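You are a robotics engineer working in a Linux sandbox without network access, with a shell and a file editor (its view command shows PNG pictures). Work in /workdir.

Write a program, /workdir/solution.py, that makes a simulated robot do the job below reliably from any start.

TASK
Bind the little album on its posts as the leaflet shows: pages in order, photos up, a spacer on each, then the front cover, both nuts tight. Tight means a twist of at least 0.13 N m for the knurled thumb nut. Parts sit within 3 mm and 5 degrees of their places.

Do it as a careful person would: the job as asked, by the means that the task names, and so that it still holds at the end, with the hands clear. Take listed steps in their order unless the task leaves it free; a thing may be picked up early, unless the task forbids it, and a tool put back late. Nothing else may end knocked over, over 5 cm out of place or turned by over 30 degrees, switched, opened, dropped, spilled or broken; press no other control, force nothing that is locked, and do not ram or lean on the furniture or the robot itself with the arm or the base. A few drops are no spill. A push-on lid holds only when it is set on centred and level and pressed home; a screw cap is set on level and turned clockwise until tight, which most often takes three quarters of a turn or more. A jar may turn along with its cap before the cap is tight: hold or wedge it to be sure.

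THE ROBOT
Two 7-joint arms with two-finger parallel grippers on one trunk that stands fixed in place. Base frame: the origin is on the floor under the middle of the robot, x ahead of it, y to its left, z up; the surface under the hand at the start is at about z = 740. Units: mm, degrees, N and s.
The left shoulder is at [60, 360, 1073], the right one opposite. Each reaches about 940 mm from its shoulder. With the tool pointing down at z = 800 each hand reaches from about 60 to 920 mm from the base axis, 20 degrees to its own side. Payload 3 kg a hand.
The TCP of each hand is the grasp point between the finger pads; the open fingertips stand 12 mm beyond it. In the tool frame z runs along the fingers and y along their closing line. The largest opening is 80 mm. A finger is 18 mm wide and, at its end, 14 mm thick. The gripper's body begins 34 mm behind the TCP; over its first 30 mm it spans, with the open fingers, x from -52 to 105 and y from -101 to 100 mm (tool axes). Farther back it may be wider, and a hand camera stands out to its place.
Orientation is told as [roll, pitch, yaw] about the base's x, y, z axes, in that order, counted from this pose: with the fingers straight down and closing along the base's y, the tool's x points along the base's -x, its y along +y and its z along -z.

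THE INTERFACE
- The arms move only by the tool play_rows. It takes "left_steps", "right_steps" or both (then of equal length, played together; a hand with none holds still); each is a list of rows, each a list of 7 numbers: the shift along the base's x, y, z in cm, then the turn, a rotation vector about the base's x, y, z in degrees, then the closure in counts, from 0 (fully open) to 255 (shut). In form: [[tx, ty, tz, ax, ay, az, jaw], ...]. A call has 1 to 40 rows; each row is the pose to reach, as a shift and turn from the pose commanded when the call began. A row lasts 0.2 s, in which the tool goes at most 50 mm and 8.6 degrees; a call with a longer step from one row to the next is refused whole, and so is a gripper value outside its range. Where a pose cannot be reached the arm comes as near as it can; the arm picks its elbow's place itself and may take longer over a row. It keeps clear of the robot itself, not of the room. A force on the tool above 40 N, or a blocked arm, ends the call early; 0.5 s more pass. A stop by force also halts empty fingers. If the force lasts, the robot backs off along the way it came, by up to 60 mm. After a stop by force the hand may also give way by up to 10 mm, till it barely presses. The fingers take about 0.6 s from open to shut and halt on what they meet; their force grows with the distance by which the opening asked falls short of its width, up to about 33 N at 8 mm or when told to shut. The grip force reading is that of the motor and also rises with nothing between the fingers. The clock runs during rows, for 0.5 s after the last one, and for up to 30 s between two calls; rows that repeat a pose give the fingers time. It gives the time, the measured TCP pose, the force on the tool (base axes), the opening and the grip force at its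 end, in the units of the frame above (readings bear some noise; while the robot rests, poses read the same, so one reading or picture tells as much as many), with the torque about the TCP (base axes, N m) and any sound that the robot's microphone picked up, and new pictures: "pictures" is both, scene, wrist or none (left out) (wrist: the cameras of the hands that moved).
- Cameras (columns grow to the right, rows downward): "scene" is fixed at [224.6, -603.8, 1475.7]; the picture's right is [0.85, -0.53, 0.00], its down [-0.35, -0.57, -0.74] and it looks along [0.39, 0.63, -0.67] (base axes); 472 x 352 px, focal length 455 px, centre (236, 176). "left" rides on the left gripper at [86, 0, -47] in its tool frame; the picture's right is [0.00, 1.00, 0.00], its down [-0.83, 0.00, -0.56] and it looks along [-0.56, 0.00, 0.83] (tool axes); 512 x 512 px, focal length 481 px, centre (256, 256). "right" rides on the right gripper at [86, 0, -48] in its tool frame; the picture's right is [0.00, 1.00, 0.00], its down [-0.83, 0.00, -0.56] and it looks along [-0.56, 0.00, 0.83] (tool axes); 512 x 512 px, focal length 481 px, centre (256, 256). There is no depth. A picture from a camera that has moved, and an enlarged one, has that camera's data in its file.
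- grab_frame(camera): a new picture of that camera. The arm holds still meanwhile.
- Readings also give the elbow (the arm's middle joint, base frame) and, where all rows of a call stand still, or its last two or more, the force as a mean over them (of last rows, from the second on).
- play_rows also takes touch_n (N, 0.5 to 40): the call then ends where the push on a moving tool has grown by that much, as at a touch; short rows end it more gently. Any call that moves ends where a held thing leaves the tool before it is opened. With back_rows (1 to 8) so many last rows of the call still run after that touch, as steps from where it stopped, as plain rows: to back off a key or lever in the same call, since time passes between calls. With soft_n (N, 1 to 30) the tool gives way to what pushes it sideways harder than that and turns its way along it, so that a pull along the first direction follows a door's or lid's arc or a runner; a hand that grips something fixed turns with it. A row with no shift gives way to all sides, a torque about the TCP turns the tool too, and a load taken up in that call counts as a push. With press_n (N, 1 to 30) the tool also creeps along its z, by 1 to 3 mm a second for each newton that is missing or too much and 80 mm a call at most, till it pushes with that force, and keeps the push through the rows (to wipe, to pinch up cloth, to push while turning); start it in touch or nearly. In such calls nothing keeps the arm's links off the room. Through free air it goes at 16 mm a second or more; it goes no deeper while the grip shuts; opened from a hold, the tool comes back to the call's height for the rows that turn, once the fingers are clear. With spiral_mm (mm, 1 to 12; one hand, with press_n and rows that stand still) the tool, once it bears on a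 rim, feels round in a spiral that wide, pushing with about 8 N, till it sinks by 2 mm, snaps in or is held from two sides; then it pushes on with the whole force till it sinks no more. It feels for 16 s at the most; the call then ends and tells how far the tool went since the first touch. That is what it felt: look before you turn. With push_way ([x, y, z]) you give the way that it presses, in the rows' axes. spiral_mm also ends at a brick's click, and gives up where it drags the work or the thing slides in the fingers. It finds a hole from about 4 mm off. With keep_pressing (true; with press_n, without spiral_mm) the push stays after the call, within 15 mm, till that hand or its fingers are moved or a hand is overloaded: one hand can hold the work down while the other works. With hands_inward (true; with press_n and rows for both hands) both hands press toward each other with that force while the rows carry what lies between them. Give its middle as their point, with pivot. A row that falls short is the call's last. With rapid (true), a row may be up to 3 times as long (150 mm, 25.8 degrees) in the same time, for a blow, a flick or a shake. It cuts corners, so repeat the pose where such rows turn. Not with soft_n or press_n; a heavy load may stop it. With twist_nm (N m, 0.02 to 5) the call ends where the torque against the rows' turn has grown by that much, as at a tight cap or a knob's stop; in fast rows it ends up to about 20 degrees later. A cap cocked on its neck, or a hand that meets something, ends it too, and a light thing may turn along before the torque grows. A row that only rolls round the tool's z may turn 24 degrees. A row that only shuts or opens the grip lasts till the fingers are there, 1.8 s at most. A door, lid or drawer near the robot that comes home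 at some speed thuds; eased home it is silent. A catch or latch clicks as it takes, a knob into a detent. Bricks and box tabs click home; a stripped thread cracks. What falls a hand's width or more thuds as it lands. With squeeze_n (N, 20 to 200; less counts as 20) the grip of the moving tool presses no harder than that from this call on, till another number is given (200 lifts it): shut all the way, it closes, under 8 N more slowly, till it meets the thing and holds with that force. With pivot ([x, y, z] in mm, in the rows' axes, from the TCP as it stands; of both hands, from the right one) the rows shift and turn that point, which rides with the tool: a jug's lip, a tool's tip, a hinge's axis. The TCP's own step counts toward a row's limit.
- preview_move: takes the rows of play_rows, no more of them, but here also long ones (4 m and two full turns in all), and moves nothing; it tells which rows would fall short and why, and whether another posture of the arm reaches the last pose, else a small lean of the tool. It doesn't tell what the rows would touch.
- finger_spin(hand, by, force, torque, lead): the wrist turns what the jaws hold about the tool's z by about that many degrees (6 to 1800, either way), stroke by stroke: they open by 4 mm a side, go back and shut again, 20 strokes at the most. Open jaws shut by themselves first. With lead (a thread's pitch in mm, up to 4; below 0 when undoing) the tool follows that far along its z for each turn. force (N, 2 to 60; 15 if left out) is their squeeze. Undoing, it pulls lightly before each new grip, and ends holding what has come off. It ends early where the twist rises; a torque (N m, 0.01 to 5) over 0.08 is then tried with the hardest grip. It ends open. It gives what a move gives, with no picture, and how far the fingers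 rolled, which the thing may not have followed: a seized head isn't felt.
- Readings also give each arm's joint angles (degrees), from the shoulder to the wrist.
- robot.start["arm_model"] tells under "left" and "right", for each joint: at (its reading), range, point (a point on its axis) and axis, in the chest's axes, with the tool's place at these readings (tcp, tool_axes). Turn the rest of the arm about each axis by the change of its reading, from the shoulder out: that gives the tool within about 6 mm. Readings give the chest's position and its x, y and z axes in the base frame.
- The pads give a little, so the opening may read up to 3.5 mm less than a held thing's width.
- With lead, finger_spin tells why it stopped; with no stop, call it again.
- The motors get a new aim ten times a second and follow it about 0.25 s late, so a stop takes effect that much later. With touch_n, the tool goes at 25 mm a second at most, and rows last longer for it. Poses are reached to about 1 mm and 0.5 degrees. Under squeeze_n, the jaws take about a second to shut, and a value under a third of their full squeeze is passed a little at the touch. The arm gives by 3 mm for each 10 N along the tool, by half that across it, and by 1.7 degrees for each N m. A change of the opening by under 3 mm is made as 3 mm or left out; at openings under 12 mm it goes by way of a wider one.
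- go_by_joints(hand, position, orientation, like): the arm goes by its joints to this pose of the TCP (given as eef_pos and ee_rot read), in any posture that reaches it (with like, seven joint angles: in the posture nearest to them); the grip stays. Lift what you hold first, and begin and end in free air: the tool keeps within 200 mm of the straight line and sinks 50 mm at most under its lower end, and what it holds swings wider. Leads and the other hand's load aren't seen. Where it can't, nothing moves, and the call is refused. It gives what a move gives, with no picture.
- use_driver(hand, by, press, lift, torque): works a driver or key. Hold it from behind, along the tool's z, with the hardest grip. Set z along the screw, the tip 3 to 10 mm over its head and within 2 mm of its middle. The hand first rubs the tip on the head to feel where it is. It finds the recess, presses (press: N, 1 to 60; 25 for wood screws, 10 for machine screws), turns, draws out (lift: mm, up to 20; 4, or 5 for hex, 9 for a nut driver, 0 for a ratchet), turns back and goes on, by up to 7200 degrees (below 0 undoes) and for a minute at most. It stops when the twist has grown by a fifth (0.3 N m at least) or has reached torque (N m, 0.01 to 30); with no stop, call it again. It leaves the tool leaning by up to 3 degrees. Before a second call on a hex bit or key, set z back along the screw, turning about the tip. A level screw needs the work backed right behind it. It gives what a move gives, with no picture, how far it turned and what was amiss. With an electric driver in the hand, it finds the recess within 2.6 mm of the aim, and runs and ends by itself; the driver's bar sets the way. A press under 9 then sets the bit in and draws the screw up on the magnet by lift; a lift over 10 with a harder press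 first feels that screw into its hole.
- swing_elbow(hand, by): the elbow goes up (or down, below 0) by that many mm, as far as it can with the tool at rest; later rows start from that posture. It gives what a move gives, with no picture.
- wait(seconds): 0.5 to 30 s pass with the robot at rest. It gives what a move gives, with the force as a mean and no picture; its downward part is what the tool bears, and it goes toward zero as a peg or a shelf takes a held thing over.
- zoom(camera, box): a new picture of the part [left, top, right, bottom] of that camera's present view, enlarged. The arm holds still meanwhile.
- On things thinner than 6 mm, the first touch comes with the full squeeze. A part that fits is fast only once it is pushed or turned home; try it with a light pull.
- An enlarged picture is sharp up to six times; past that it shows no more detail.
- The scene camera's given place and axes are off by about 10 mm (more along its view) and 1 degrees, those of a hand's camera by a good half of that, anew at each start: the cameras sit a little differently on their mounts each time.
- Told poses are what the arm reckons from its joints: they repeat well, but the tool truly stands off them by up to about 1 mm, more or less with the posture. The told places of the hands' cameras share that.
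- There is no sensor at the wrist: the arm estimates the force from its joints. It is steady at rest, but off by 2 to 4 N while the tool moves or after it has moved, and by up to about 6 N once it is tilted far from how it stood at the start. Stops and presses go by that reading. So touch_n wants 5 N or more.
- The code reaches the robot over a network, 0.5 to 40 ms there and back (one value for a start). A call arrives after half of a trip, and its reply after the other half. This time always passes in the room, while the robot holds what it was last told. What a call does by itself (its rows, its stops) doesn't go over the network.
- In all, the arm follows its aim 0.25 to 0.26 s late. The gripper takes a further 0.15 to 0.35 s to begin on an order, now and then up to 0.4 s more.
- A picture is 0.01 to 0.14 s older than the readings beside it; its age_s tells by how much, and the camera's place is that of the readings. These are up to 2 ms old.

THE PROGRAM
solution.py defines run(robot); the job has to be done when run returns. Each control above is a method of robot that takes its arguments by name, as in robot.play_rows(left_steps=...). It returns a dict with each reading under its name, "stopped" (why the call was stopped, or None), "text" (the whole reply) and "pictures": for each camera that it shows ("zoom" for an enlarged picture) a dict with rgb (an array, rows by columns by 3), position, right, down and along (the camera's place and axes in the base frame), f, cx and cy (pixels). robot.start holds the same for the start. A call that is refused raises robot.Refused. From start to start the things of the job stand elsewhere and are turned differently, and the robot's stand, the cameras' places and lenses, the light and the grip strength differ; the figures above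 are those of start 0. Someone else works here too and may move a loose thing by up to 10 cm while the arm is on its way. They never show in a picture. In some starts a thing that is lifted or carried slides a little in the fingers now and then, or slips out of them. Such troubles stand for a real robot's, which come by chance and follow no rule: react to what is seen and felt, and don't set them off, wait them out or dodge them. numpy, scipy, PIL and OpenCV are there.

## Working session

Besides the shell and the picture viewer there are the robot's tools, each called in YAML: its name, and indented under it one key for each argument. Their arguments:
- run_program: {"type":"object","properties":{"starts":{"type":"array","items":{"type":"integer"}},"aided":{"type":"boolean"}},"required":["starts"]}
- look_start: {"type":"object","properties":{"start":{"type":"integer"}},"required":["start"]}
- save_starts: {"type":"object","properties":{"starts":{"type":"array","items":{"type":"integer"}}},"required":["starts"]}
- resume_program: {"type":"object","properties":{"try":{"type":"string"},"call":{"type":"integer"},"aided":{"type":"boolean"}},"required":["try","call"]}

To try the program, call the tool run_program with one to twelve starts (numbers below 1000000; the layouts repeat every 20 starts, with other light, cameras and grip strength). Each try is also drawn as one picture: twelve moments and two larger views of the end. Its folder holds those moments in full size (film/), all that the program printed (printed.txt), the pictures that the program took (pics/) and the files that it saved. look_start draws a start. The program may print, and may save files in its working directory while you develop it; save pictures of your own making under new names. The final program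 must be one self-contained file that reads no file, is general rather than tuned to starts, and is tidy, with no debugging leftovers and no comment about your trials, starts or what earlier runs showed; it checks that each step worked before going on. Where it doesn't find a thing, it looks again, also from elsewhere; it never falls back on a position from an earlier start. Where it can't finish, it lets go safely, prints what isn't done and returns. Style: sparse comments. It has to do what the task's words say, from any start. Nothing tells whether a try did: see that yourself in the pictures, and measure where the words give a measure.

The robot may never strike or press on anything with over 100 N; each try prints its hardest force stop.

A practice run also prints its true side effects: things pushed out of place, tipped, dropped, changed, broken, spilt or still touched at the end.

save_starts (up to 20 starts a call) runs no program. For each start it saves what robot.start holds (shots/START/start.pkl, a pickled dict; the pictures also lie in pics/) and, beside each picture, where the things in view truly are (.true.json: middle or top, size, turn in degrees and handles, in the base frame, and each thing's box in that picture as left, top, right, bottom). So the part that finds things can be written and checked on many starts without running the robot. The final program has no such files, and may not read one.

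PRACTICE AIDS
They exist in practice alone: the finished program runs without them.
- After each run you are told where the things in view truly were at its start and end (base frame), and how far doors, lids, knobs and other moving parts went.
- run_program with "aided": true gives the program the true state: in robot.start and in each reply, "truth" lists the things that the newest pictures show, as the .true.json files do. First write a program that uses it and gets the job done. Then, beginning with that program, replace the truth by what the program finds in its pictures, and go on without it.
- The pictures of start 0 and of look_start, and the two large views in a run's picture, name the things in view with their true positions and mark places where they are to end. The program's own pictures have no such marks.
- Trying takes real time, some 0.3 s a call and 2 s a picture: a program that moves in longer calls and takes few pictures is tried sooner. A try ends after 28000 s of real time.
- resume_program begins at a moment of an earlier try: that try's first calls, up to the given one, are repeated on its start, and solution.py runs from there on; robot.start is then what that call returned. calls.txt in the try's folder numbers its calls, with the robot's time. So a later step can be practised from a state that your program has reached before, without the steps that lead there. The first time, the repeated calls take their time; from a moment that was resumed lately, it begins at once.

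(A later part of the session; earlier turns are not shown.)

run_program:
  starts: [88,89,90,91,92,93,94,95,96,97,98,126]

```text
start 88: the program ran to its end; ended at 1115 s after 676 calls; force stops 0; side effects: none; picture: runs/044_start88/film.png
truly, at the start (base frame, mm): red album page middle [695.0, -280.0, 767.0], turned -90.0 degrees; spacer strip middle [755.0, 255.0, 766.0], turned 0.0 degrees; yellow album page middle [585.0, 140.0, 767.0], turned -90.0 degrees; spacer strip middle [755.0, 310.0, 766.0], turned 0.0 degrees; green album page middle [805.0, 140.0, 767.0], turned -90.0 degrees; spacer strip middle [755.0, -395.0, 766.0], turned 0.0 degrees; teal album page middle [585.0, -280.0, 767.0], turned -90.0 degrees; spacer strip middle [755.0, -450.0, 766.0], turned 0.0 degrees; pink album page middle [695.0, 140.0, 767.0], turned -90.0 degrees; spacer strip middle [565.0, -70.0, 766.0], turned -90.0 degrees; front cover middle [805.0, -280.0, 766.0], turned -90.0 degrees; knurled thumb nut middle [617.0, -29.0, 759.0], turned -117.0 degrees; knurled thumb nut middle [630.0, -105.0, 759.0], turned -90.0 degrees; back cover middle [735.0, -70.0, 792.0], turned -90.0 degrees; grey project board middle [695.0, -70.0, 755.0], turned -90.0 degrees
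truly, at the end (base frame, mm): red album page middle [735.0, -70.0, 773.0], turned -90.0 degrees; yellow album page middle [735.0, -70.0, 780.0], turned -90.0 degrees; spacer strip middle [755.0, -70.0, 803.0], turned -90.0 degrees; green album page middle [735.0, -70.0, 787.0], turned -90.0 degrees; teal album page middle [735.0, -70.0, 794.0], turned -90.0 degrees; pink album page middle [735.0, -71.0, 801.0], turned -90.0 degrees; front cover middle [735.0, -70.0, 806.0], turned -90.0 degrees; knurled thumb nut middle [755.0, -20.0, 814.0], turned 177.0 degrees; knurled thumb nut middle [755.0, -120.0, 814.0], turned -161.0 degrees; back cover middle [735.0, -70.0, 792.0], turned -90.0 degrees; grey project board middle [695.0, -70.0, 755.0], turned -90.0 degrees
Trying again: the spacer slid in the fingers.
Trying again: the spacer slid in the fingers.
Trying again: the right arm stopped: stopped in row 4 (right hand): the held thing left the tool; the commanded pose is now the measured one.
The album is bound; the nuts hold against 0.22 and 0.29 N m.

start 89: the program ran to its end; ended at 932 s after 563 calls; force stops 0; side effects: none; picture: runs/044_start89/film.png
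truly, at the start (base frame, mm): red album page middle [545.0, -330.0, 767.0], turned -90.0 degrees; spacer strip middle [605.0, 205.0, 766.0], turned 0.0 degrees; yellow album page middle [435.0, 90.0, 767.0], turned -90.0 degrees; spacer strip middle [605.0, 260.0, 766.0], turned 0.0 degrees; green album page middle [655.0, 90.0, 767.0], turned -90.0 degrees; spacer strip middle [605.0, -445.0, 766.0], turned 0.0 degrees; teal album page middle [435.0, -330.0, 767.0], turned -90.0 degrees; spacer strip middle [605.0, -500.0, 766.0], turned 0.0 degrees; pink album page middle [545.0, 90.0, 767.0], turned -90.0 degrees; spacer strip middle [415.0, -120.0, 766.0], turned -90.0 degrees; front cover middle [655.0, -330.0, 766.0], turned -90.0 degrees; knurled thumb nut middle [480.0, -85.0, 759.0], turned -90.0 degrees; knurled thumb nut middle [473.0, -145.0, 759.0], turned -72.0 degrees; back cover middle [585.0, -120.0, 792.0], turned -90.0 degrees; grey project board middle [545.0, -120.0, 755.0], turned -90.0 degrees
truly, at the end (base frame, mm): red album page middle [585.0, -120.0, 773.0], turned -90.0 degrees; spacer strip middle [605.0, -120.0, 796.0], turned -91.0 degrees; yellow album page middle [585.0, -121.0, 780.0], turned -90.0 degrees; spacer strip middle [606.0, -121.0, 803.0], turned -90.0 degrees; green album page middle [585.0, -121.0, 787.0], turned -90.0 degrees; teal album page middle [586.0, -120.0, 794.0], turned -90.0 degrees; pink album page middle [586.0, -121.0, 801.0], turned -90.0 degrees; front cover middle [585.0, -121.0, 806.0], turned -90.0 degrees; knurled thumb nut middle [605.0, -170.0, 814.0], turned -119.0 degrees; knurled thumb nut middle [605.0, -70.0, 814.0], turned -138.0 degrees; back cover middle [585.0, -120.0, 792.0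], turned -90.0 degrees; grey project board middle [545.0, -120.0, 755.0], turned -90.0 degrees; red twine middle [662.0, 362.0, 745.0]
The album is bound; the nuts hold against 0.25 and 0.26 N m.

start 90: the program ran to its end; ended at 904 s after 545 calls; force stops 0; side effects: none; picture: runs/044_start90/film.png
truly, at the start (base frame, mm): red album page middle [645.0, -330.0, 767.0], turned -90.0 degrees; spacer strip middle [705.0, 205.0, 766.0], turned 0.0 degrees; yellow album page middle [535.0, 90.0, 767.0], turned -90.0 degrees; spacer strip middle [705.0, 260.0, 766.0], turned 0.0 degrees; green album page middle [755.0, 90.0, 767.0], turned -90.0 degrees; spacer strip middle [705.0, -445.0, 766.0], turned 0.0 degrees; teal album page middle [535.0, -330.0, 767.0], turned -90.0 degrees; spacer strip middle [705.0, -500.0, 766.0], turned 0.0 degrees; pink album page middle [645.0, 90.0, 767.0], turned -90.0 degrees; spacer strip middle [515.0, -120.0, 766.0], turned -90.0 degrees; front cover middle [755.0, -330.0, 766.0], turned -90.0 degrees; knurled thumb nut middle [598.0, -91.0, 759.0], turned 132.0 degrees; knurled thumb nut middle [580.0, -155.0, 759.0], turned -90.0 degrees; back cover middle [685.0, -120.0, 792.0], turned -90.0 degrees; grey project board middle [645.0, -120.0, 755.0], turned -90.0 degrees; album leaflet middle [935.0, -165.0, 873.0], turned -88.0 degrees
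truly, at the end (base frame, mm): red album page middle [686.0, -120.0, 773.0], turned -91.0 degrees; spacer strip middle [705.0, -120.0, 796.0], turned -91.0 degrees; yellow album page middle [686.0, -120.0, 780.0], turned -91.0 degrees; spacer strip middle [705.0, -120.0, 803.0], turned -90.0 degrees; green album page middle [685.0, -119.0, 787.0], turned -91.0 degrees; teal album page middle [685.0, -120.0, 794.0], turned -91.0 degrees; spacer strip middle [706.0, -120.0, 789.0], turned 89.0 degrees; pink album page middle [686.0, -121.0, 801.0], turned -90.0 degrees; front cover middle [686.0, -121.0, 807.0], turned -91.0 degrees; knurled thumb nut middle [705.0, -170.0, 814.0], turned 113.0 degrees; knurled thumb nut middle [705.0, -70.0, 814.0], turned -146.0 degrees; back cover middle [685.0, -120.0, 792.0], turned -90.0 degrees; grey project board middle [645.0, -120.0, 755.0], turned -90.0 degrees
The album is bound; the nuts hold against 0.15 and 0.21 N m.

start 91: the program ran to its end; ended at 1042 s after 626 calls; force stops 0; side effects: none; picture: runs/044_start91/film.png
truly, at the start (base frame, mm): red album page middle [695.0, -230.0, 767.0], turned -90.0 degrees; spacer strip middle [755.0, 305.0, 766.0], turned 0.0 degrees; yellow album page middle [585.0, 190.0, 767.0], turned -90.0 degrees; spacer strip middle [755.0, 360.0, 766.0], turned 0.0 degrees; green album page middle [805.0, 190.0, 767.0], turned -90.0 degrees; spacer strip middle [755.0, -345.0, 766.0], turned 0.0 degrees; teal album page middle [585.0, -230.0, 767.0], turned -90.0 degrees; spacer strip middle [755.0, -400.0, 766.0], turned 0.0 degrees; pink album page middle [695.0, 190.0, 767.0], turned -90.0 degrees; spacer strip middle [565.0, -20.0, 766.0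], turned -90.0 degrees; front cover middle [805.0, -230.0, 766.0], turned -90.0 degrees; knurled thumb nut middle [614.0, 22.0, 759.0], turned -89.0 degrees; knurled thumb nut middle [630.0, -55.0, 759.0], turned -90.0 degrees; back cover middle [735.0, -20.0, 792.0], turned -90.0 degrees; grey project board middle [695.0, -20.0, 755.0], turned -90.0 degrees; red twine middle [812.0, 462.0, 745.0]
truly, at the end (base frame, mm): red album page middle [735.0, -20.0, 773.0], turned -90.0 degrees; yellow album page middle [735.0, -19.0, 780.0], turned -90.0 degrees; green album page middle [735.0, -19.0, 787.0], turned -90.0 degrees; teal album page middle [734.0, -20.0, 794.0], turned -90.0 degrees; pink album page middle [735.0, -19.0, 801.0], turned -90.0 degrees; front cover middle [734.0, -19.0, 806.0], turned -90.0 degrees; knurled thumb nut middle [755.0, 30.0, 814.0], turned 122.0 degrees; knurled thumb nut middle [755.0, -70.0, 814.0], turned -171.0 degrees; back cover middle [735.0, -20.0, 792.0], turned -90.0 degrees; grey project board middle [695.0, -20.0, 755.0], turned -90.0 degrees
The album is bound; the nuts hold against 0.29 and 0.24 N m.

start 92: the program ran to its end; ended at 921 s after 557 calls; force stops 0; side effects: none; picture: runs/044_start92/film.png
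truly, at the start (base frame, mm): red album page middle [645.0, -380.0, 767.0], turned -90.0 degrees; spacer strip middle [705.0, 155.0, 766.0], turned 0.0 degrees; yellow album page middle [535.0, 40.0, 767.0], turned -90.0 degrees; spacer strip middle [705.0, 210.0, 766.0], turned 0.0 degrees; green album page middle [755.0, 40.0, 767.0], turned -90.0 degrees; spacer strip middle [705.0, -495.0, 766.0], turned 0.0 degrees; teal album page middle [535.0, -380.0, 767.0], turned -90.0 degrees; spacer strip middle [705.0, -550.0, 766.0], turned 0.0 degrees; pink album page middle [645.0, 40.0, 767.0], turned -90.0 degrees; spacer strip middle [515.0, -170.0, 766.0], turned -90.0 degrees; front cover middle [755.0, -380.0, 766.0], turned -90.0 degrees; knurled thumb nut middle [580.0, -135.0, 759.0], turned -90.0 degrees; knurled thumb nut middle [596.0, -194.0, 759.0], turned 65.0 degrees; grey project board middle [645.0, -170.0, 755.0], turned -90.0 degrees; back cover middle [685.0, -170.0, 792.0], turned -90.0 degrees
truly, at the end (base frame, mm): red album page middle [686.0, -170.0, 773.0], turned -90.0 degrees; yellow album page middle [685.0, -170.0, 780.0], turned -90.0 degrees; spacer strip middle [705.0, -170.0, 803.0], turned -91.0 degrees; green album page middle [685.0, -170.0, 787.0], turned -90.0 degrees; teal album page middle [686.0, -170.0, 794.0], turned -91.0 degrees; pink album page middle [685.0, -169.0, 801.0], turned -90.0 degrees; front cover middle [685.0, -170.0, 806.0], turned -91.0 degrees; knurled thumb nut middle [705.0, -120.0, 814.0], turned -114.0 degrees; knurled thumb nut middle [705.0, -220.0, 814.0], turned 46.0 degrees; back cover middle [685.0, -170.0, 792.0], turned -90.0 degrees; grey project board middle [645.0, -170.0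, 755.0], turned -90.0 degrees
The album is bound; the nuts hold against 0.20 and 0.15 N m.

start 93: the program ran to its end; ended at 1061 s after 652 calls; force stops 0; side effects: none; picture: runs/044_start93/film.png
truly, at the start (base frame, mm): red album page middle [595.0, -230.0, 767.0], turned -90.0 degrees; spacer strip middle [655.0, 305.0, 766.0], turned 0.0 degrees; yellow album page middle [485.0, 190.0, 767.0], turned -90.0 degrees; spacer strip middle [655.0, 360.0, 766.0], turned 0.0 degrees; green album page middle [705.0, 190.0, 767.0], turned -90.0 degrees; spacer strip middle [655.0, -345.0, 766.0], turned 0.0 degrees; teal album page middle [485.0, -230.0, 767.0], turned -90.0 degrees; spacer strip middle [655.0, -400.0, 766.0], turned 0.0 degrees; pink album page middle [595.0, 190.0, 767.0], turned -90.0 degrees; spacer strip middle [465.0, -20.0, 766.0], turned -90.0 degrees; front cover middle [705.0, -230.0, 766.0], turned -90.0 degrees; knurled thumb nut middle [530.0, 15.0, 759.0], turned -90.0 degrees; knurled thumb nut middle [527.0, -38.0, 759.0], turned -170.0 degrees; back cover middle [635.0, -20.0, 792.0], turned -90.0 degrees; grey project board middle [595.0, -20.0, 755.0], turned -90.0 degrees; red twine middle [712.0, 462.0, 745.0]
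truly, at the end (base frame, mm): red album page middle [634.0, -19.0, 773.0], turned -91.0 degrees; spacer strip middle [655.0, -19.0, 796.0], turned -91.0 degrees; yellow album page middle [635.0, -19.0, 780.0], turned -90.0 degrees; spacer strip middle [655.0, -19.0, 803.0], turned -90.0 degrees; green album page middle [636.0, -19.0, 787.0], turned -90.0 degrees; spacer strip middle [656.0, -19.0, 782.0], turned 89.0 degrees; teal album page middle [635.0, -19.0, 794.0], turned -90.0 degrees; spacer strip middle [655.0, -19.0, 789.0], turned 89.0 degrees; pink album page middle [635.0, -19.0, 801.0], turned -90.0 degrees; spacer strip middle [655.0, -20.0, 775.0], turned -90.0 degrees; front cover middle [635.0, -20.0, 807.0], turned -90.0 degrees; knurled thumb nut middle [655.0, 30.0, 814.0], turned 172.0 degrees; knurled thumb nut middle [655.0, -70.0, 814.0], turned 139.0 degrees; back cover middle [635.0, -19.0, 792.0], turned -90.0 degrees; grey project board middle [595.0, -20.0, 755.0], turned -90.0 degrees; red twine middle [712.0, 462.0, 745.0]
Trying again: the right arm stopped: stopped in row 9 (right hand): the held thing left the tool; the commanded pose is now the measured one.
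The album is bound; the nuts hold against 0.18 and 0.19 N m.

start 94: the program ran to its end; ended at 981 s after 578 calls; force stops 0; side effects: none; picture: runs/044_start94/film.png
truly, at the start (base frame, mm): red album page middle [695.0, -180.0, 767.0], turned -90.0 degrees; spacer strip middle [755.0, 355.0, 766.0], turned 0.0 degrees; yellow album page middle [585.0, 240.0, 767.0], turned -90.0 degrees; spacer strip middle [755.0, 410.0, 766.0], turned 0.0 degrees; green album page middle [805.0, 240.0, 767.0], turned -90.0 degrees; spacer strip middle [755.0, -295.0, 766.0], turned 0.0 degrees; teal album page middle [585.0, -180.0, 767.0], turned -90.0 degrees; spacer strip middle [755.0, -350.0, 766.0], turned 0.0 degrees; pink album page middle [695.0, 240.0, 767.0], turned -90.0 degrees; spacer strip middle [565.0, 30.0, 766.0], turned -90.0 degrees; front cover middle [805.0, -180.0, 766.0], turned -90.0 degrees; knurled thumb nut middle [630.0, 65.0, 759.0], turned -90.0 degrees; knurled thumb nut middle [644.0, -6.0, 759.0], turned 46.0 degrees; grey project board middle [695.0, 30.0, 755.0], turned -90.0 degrees; back cover middle [735.0, 30.0, 792.0], turned -90.0 degrees
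truly, at the end (base frame, mm): red album page middle [735.0, 30.0, 773.0], turned -90.0 degrees; yellow album page middle [736.0, 30.0, 780.0], turned -90.0 degrees; green album page middle [736.0, 30.0, 787.0], turned -90.0 degrees; teal album page middle [736.0, 30.0, 794.0], turned -90.0 degrees; pink album page middle [736.0, 30.0, 801.0], turned -90.0 degrees; front cover middle [736.0, 30.0, 807.0], turned -90.0 degrees; knurled thumb nut middle [755.0, 80.0, 814.0], turned -176.0 degrees; knurled thumb nut middle [755.0, -20.0, 814.0], turned 45.0 degrees; back cover middle [735.0, 30.0, 792.0], turned -90.0 degrees; grey project board middle [695.0, 30.0, 755.0], turned -90.0 degrees
The album is bound; the nuts hold against 0.15 and 0.15 N m.

start 95: the program ran to its end; ended at 1068 s after 638 calls; force stops 0; side effects: none; picture: runs/044_start95/film.png
truly, at the start (base frame, mm): red album page middle [695.0, -230.0, 767.0], turned -90.0 degrees; spacer strip middle [755.0, 305.0, 766.0], turned 0.0 degrees; yellow album page middle [585.0, 190.0, 767.0], turned -90.0 degrees; spacer strip middle [755.0, 360.0, 766.0], turned 0.0 degrees; green album page middle [805.0, 190.0, 767.0], turned -90.0 degrees; spacer strip middle [755.0, -345.0, 766.0], turned 0.0 degrees; teal album page middle [585.0, -230.0, 767.0], turned -90.0 degrees; spacer strip middle [755.0, -400.0, 766.0], turned 0.0 degrees; pink album page middle [695.0, 190.0, 767.0], turned -90.0 degrees; spacer strip middle [565.0, -20.0, 766.0], turned -90.0 degrees; front cover middle [805.0, -230.0, 766.0], turned -90.0 degrees; knurled thumb nut middle [616.0, -61.0, 759.0], turned 178.0 degrees; red twine middle [812.0, 462.0, 745.0]; back cover middle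 [735.0, -20.0, 792.0], turned -90.0 degrees; grey project board middle [695.0, -20.0, 755.0], turned -90.0 degrees
truly, at the end (base frame, mm): red album page middle [735.0, -20.0, 773.0], turned -91.0 degrees; yellow album page middle [736.0, -20.0, 780.0], turned -91.0 degrees; green album page middle [736.0, -20.0, 787.0], turned -91.0 degrees; teal album page middle [735.0, -20.0, 794.0], turned -91.0 degrees; pink album page middle [735.0, -20.0, 801.0], turned -91.0 degrees; front cover middle [735.0, -20.0, 807.0], turned -91.0 degrees; knurled thumb nut middle [755.0, 30.0, 814.0], turned 163.0 degrees; knurled thumb nut middle [755.0, -70.0, 814.0], turned 138.0 degrees; back cover middle [735.0, -20.0, 792.0], turned -90.0 degrees; grey project board middle [695.0, -20.0, 755.0], turned -90.0 degrees
Trying again: the spacer slid in the fingers.
Trying again: the left arm stopped: stopped in row 7 (left hand): the held thing left the tool; the commanded pose is now the measured one.
The album is bound; the nuts hold against 0.16 and 0.16 N m.

start 96: the program ran to its end; ended at 1097 s after 644 calls; force stops 0; side effects: none; picture: runs/044_start96/film.png
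truly, at the start (base frame, mm): red album page middle [545.0, -280.0, 767.0], turned -90.0 degrees; spacer strip middle [605.0, 255.0, 766.0], turned 0.0 degrees; yellow album page middle [435.0, 140.0, 767.0], turned -90.0 degrees; spacer strip middle [605.0, 310.0, 766.0], turned 0.0 degrees; green album page middle [655.0, 140.0, 767.0], turned -90.0 degrees; spacer strip middle [605.0, -395.0, 766.0], turned 0.0 degrees; teal album page middle [435.0, -280.0, 767.0], turned -90.0 degrees; spacer strip middle [605.0, -450.0, 766.0], turned 0.0 degrees; pink album page middle [545.0, 140.0, 767.0], turned -90.0 degrees; spacer strip middle [415.0, -70.0, 766.0], turned -90.0 degrees; front cover middle [655.0, -280.0, 766.0], turned -90.0 degrees; knurled thumb nut middle [461.0, -20.0, 759.0], turned 21.0 degrees; knurled thumb nut middle [480.0, -105.0, 759.0], turned -90.0 degrees; back cover middle [585.0, -70.0, 792.0], turned -90.0 degrees; grey project board middle [545.0, -70.0, 755.0], turned -90.0 degrees; album leaflet middle [887.0, -79.0, 873.0], turned -86.0 degrees
truly, at the end (base frame, mm): red album page middle [585.0, -69.0, 773.0], turned -90.0 degrees; yellow album page middle [584.0, -71.0, 780.0], turned -90.0 degrees; spacer strip middle [605.0, -70.0, 802.0], turned -90.0 degrees; green album page middle [585.0, -70.0, 787.0], turned -90.0 degrees; teal album page middle [585.0, -70.0, 794.0], turned -90.0 degrees; pink album page middle [584.0, -70.0, 801.0], turned -90.0 degrees; front cover middle [585.0, -70.0, 806.0], turned -90.0 degrees; knurled thumb nut middle [605.0, -20.0, 814.0], turned -28.0 degrees; knurled thumb nut middle [605.0, -120.0, 814.0], turned 155.0 degrees; red twine middle [662.0, 412.0, 745.0]; back cover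 middle [585.0, -70.0, 792.0], turned -90.0 degrees; grey project board middle [545.0, -70.0, 755.0], turned -90.0 degrees
Trying again: the right arm stopped: stopped in row 6 (right hand): the held thing left the tool; the commanded pose is now the measured one.
The album is bound; the nuts hold against 0.31 and 0.37 N m.

start 97: the program ran to its end; ended at 941 s after 558 calls; force stops 0; side effects: none; picture: runs/044_start97/film.png
truly, at the start (base frame, mm): red album page middle [645.0, -230.0, 767.0], turned -90.0 degrees; spacer strip middle [705.0, 305.0, 766.0], turned 0.0 degrees; yellow album page middle [535.0, 190.0, 767.0], turned -90.0 degrees; spacer strip middle [705.0, 360.0, 766.0], turned 0.0 degrees; green album page middle [755.0, 190.0, 767.0], turned -90.0 degrees; spacer strip middle [705.0, -345.0, 766.0], turned 0.0 degrees; teal album page middle [535.0, -230.0, 767.0], turned -90.0 degrees; spacer strip middle [705.0, -400.0, 766.0], turned 0.0 degrees; pink album page middle [645.0, 190.0, 767.0], turned -90.0 degrees; spacer strip middle [515.0, -20.0, 766.0], turned -90.0 degrees; front cover middle [755.0, -230.0, 766.0], turned -90.0 degrees; knurled thumb nut middle [580.0, 15.0, 759.0], turned -90.0 degrees; knurled thumb nut middle [580.0, -55.0, 759.0], turned -90.0 degrees; back cover middle [685.0, -20.0, 792.0], turned -90.0 degrees; grey project board middle [645.0, -20.0, 755.0], turned -90.0 degrees
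truly, at the end (base frame, mm): red album page middle [685.0, -21.0, 773.0], turned -90.0 degrees; spacer strip middle [705.0, -21.0, 796.0], turned -90.0 degrees; yellow album page middle [685.0, -21.0, 780.0], turned -90.0 degrees; spacer strip middle [705.0, -21.0, 803.0], turned -90.0 degrees; green album page middle [685.0, -20.0, 787.0], turned -90.0 degrees; spacer strip middle [706.0, -21.0, 782.0], turned 90.0 degrees; teal album page middle [685.0, -21.0, 794.0], turned -90.0 degrees; spacer strip middle [706.0, -21.0, 789.0], turned 90.0 degrees; pink album page middle [685.0, -21.0, 801.0], turned -90.0 degrees; spacer strip middle [705.0, -20.0, 775.0], turned -90.0 degrees; front cover middle [685.0, -21.0, 807.0], turned -90.0 degrees; knurled thumb nut middle [705.0, 30.0, 814.0], turned 167.0 degrees; knurled thumb nut middle [705.0, -70.0, 814.0], turned -145.0 degrees; back cover middle [685.0, -20.0, 792.0], turned -90.0 degrees; grey project board middle [645.0, -20.0, 755.0], turned -90.0 degrees
The album is bound; the nuts hold against 0.20 and 0.17 N m.

start 98: the program ran to its end; ended at 1090 s after 631 calls; force stops 0; side effects: none; picture: runs/044_start98/film.png
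truly, at the start (base frame, mm): red album page middle [545.0, -280.0, 767.0], turned -90.0 degrees; spacer strip middle [605.0, 255.0, 766.0], turned 0.0 degrees; yellow album page middle [435.0, 140.0, 767.0], turned -90.0 degrees; spacer strip middle [605.0, 310.0, 766.0], turned 0.0 degrees; green album page middle [655.0, 140.0, 767.0], turned -90.0 degrees; spacer strip middle [605.0, -395.0, 766.0], turned 0.0 degrees; teal album page middle [435.0, -280.0, 767.0], turned -90.0 degrees; spacer strip middle [605.0, -450.0, 766.0], turned 0.0 degrees; pink album page middle [545.0, 140.0, 767.0], turned -90.0 degrees; spacer strip middle [415.0, -70.0, 766.0], turned -90.0 degrees; front cover middle [655.0, -280.0, 766.0], turned -90.0 degrees; knurled thumb nut middle [493.0, -19.0, 759.0], turned 51.0 degrees; knurled thumb nut middle [473.0, -120.0, 759.0], turned 19.0 degrees; back cover middle [585.0, -70.0, 792.0], turned -90.0 degrees; grey project board middle [545.0, -70.0, 755.0], turned -90.0 degrees
truly, at the end (base frame, mm): red album page middle [585.0, -70.0, 773.0], turned -90.0 degrees; yellow album page middle [585.0, -71.0, 780.0], turned -90.0 degrees; spacer strip middle [605.0, -70.0, 803.0], turned -90.0 degrees; green album page middle [585.0, -70.0, 787.0], turned -91.0 degrees; teal album page middle [585.0, -70.0, 794.0], turned -90.0 degrees; pink album page middle [585.0, -71.0, 801.0], turned -90.0 degrees; front cover middle [585.0, -70.0, 806.0], turned -91.0 degrees; knurled thumb nut middle [605.0, -120.0, 814.0], turned -9.0 degrees; knurled thumb nut middle [605.0, -20.0, 814.0], turned -74.0 degrees; back cover middle [585.0, -70.0, 792.0], turned -90.0 degrees; grey project board middle [545.0, -70.0, 755.0], turned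 -90.0 degrees
The album is bound; the nuts hold against 0.36 and 0.41 N m.

start 126: the program ran to its end; ended at 1299 s after 726 calls; force stops 0; side effects: none; picture: runs/044_start126/film.png
truly, at the start (base frame, mm): red album page middle [745.0, -230.0, 767.0], turned -90.0 degrees; spacer strip middle [805.0, 305.0, 766.0], turned 0.0 degrees; yellow album page middle [635.0, 190.0, 767.0], turned -90.0 degrees; spacer strip middle [805.0, 360.0, 766.0], turned 0.0 degrees; green album page middle [855.0, 190.0, 767.0], turned -90.0 degrees; spacer strip middle [805.0, -345.0, 766.0], turned 0.0 degrees; teal album page middle [635.0, -230.0, 767.0], turned -90.0 degrees; spacer strip middle [805.0, -400.0, 766.0], turned 0.0 degrees; pink album page middle [745.0, 190.0, 767.0], turned -90.0 degrees; spacer strip middle [615.0, -20.0, 766.0], turned -90.0 degrees; front cover middle [855.0, -230.0, 766.0], turned -90.0 degrees; knurled thumb nut middle [680.0, 15.0, 759.0], turned -90.0 degrees; knurled thumb nut middle [680.0, -55.0, 759.0], turned -90.0 degrees; grey project board middle [745.0, -20.0, 755.0], turned -90.0 degrees; back cover middle [785.0, -20.0, 792.0], turned -90.0 degrees
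truly, at the end (base frame, mm): red album page middle [785.0, -20.0, 773.0], turned -90.0 degrees; yellow album page middle [786.0, -19.0, 780.0], turned -90.0 degrees; green album page middle [785.0, -19.0, 787.0], turned -90.0 degrees; teal album page middle [785.0, -19.0, 794.0], turned -90.0 degrees; pink album page middle [785.0, -19.0, 801.0], turned -90.0 degrees; front cover middle [785.0, -19.0, 806.0], turned -91.0 degrees; knurled thumb nut middle [805.0, 30.0, 814.0], turned 132.0 degrees; knurled thumb nut middle [805.0, -70.0, 814.0], turned -159.0 degrees; back cover middle [785.0, -19.0, 792.0], turned -90.0 degrees; grey project board middle [745.0, -20.0, 755.0], turned -90.0 degrees
Trying again: the front cover is not seen flat on the stack.
The album is bound; the nuts hold against 0.21 and 0.22 N m.
```

```bash
cd /workdir; for d in runs/044_*; do echo "== $d"; cat $d/printed.txt; done; ls runs/044_start88 runs/044_start88/film; head -5 runs/044_start88/calls.txt; grep -il "crack" runs/044_*/calls.txt
```

```text
== runs/044_start126
Trying again: the front cover is not seen flat on the stack.
The album is bound; the nuts hold against 0.21 and 0.22 N m.
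== runs/044_start88
Trying again: the spacer slid in the fingers.
Trying again: the spacer slid in the fingers.
Trying again: the right arm stopped: stopped in row 4 (right hand): the held thing left the tool; the commanded pose is now the measured one.
The album is bound; the nuts hold against 0.22 and 0.29 N m.
== runs/044_start89
The album is bound; the nuts hold against 0.25 and 0.26 N m.
== runs/044_start90
The album is bound; the nuts hold against 0.15 and 0.21 N m.
== runs/044_start91
The album is bound; the nuts hold against 0.29 and 0.24 N m.
== runs/044_start92
The album is bound; the nuts hold against 0.20 and 0.15 N m.
== runs/044_start93
Trying again: the right arm stopped: stopped in row 9 (right hand): the held thing left the tool; the commanded pose is now the measured one.
The album is bound; the nuts hold against 0.18 and 0.19 N m.
== runs/044_start94
The album is bound; the nuts hold against 0.15 and 0.15 N m.
== runs/044_start95
Trying again: the spacer slid in the fingers.
Trying again: the left arm stopped: stopped in row 7 (left hand): the held thing left the tool; the commanded pose is now the measured one.
The album is bound; the nuts hold against 0.16 and 0.16 N m.
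== runs/044_start96
Trying again: the right arm stopped: stopped in row 6 (right hand): the held thing left the tool; the commanded pose is now the measured one.
The album is bound; the nuts hold against 0.31 and 0.37 N m.
== runs/044_start97
The album is bound; the nuts hold against 0.20 and 0.17 N m.
== runs/044_start98
The album is bound; the nuts hold against 0.36 and 0.41 N m.
runs/044_start88:
calls.txt
film
film.png
pics
printed.txt
solution.py

runs/044_start88/film:
00_0s.png
01_55s.png
02_92s.png
03_139s.png
04_196s.png
05_275s.png
06_381s.png
07_527s.png
08_724s.png
09_848s.png
10_993s.png
11_1115s.png
1 2.3 s play_rows
2 4.0 s play_rows
3 4.0 s grab_frame
4 13.7 s play_rows
5 15.6 s play_rows
```

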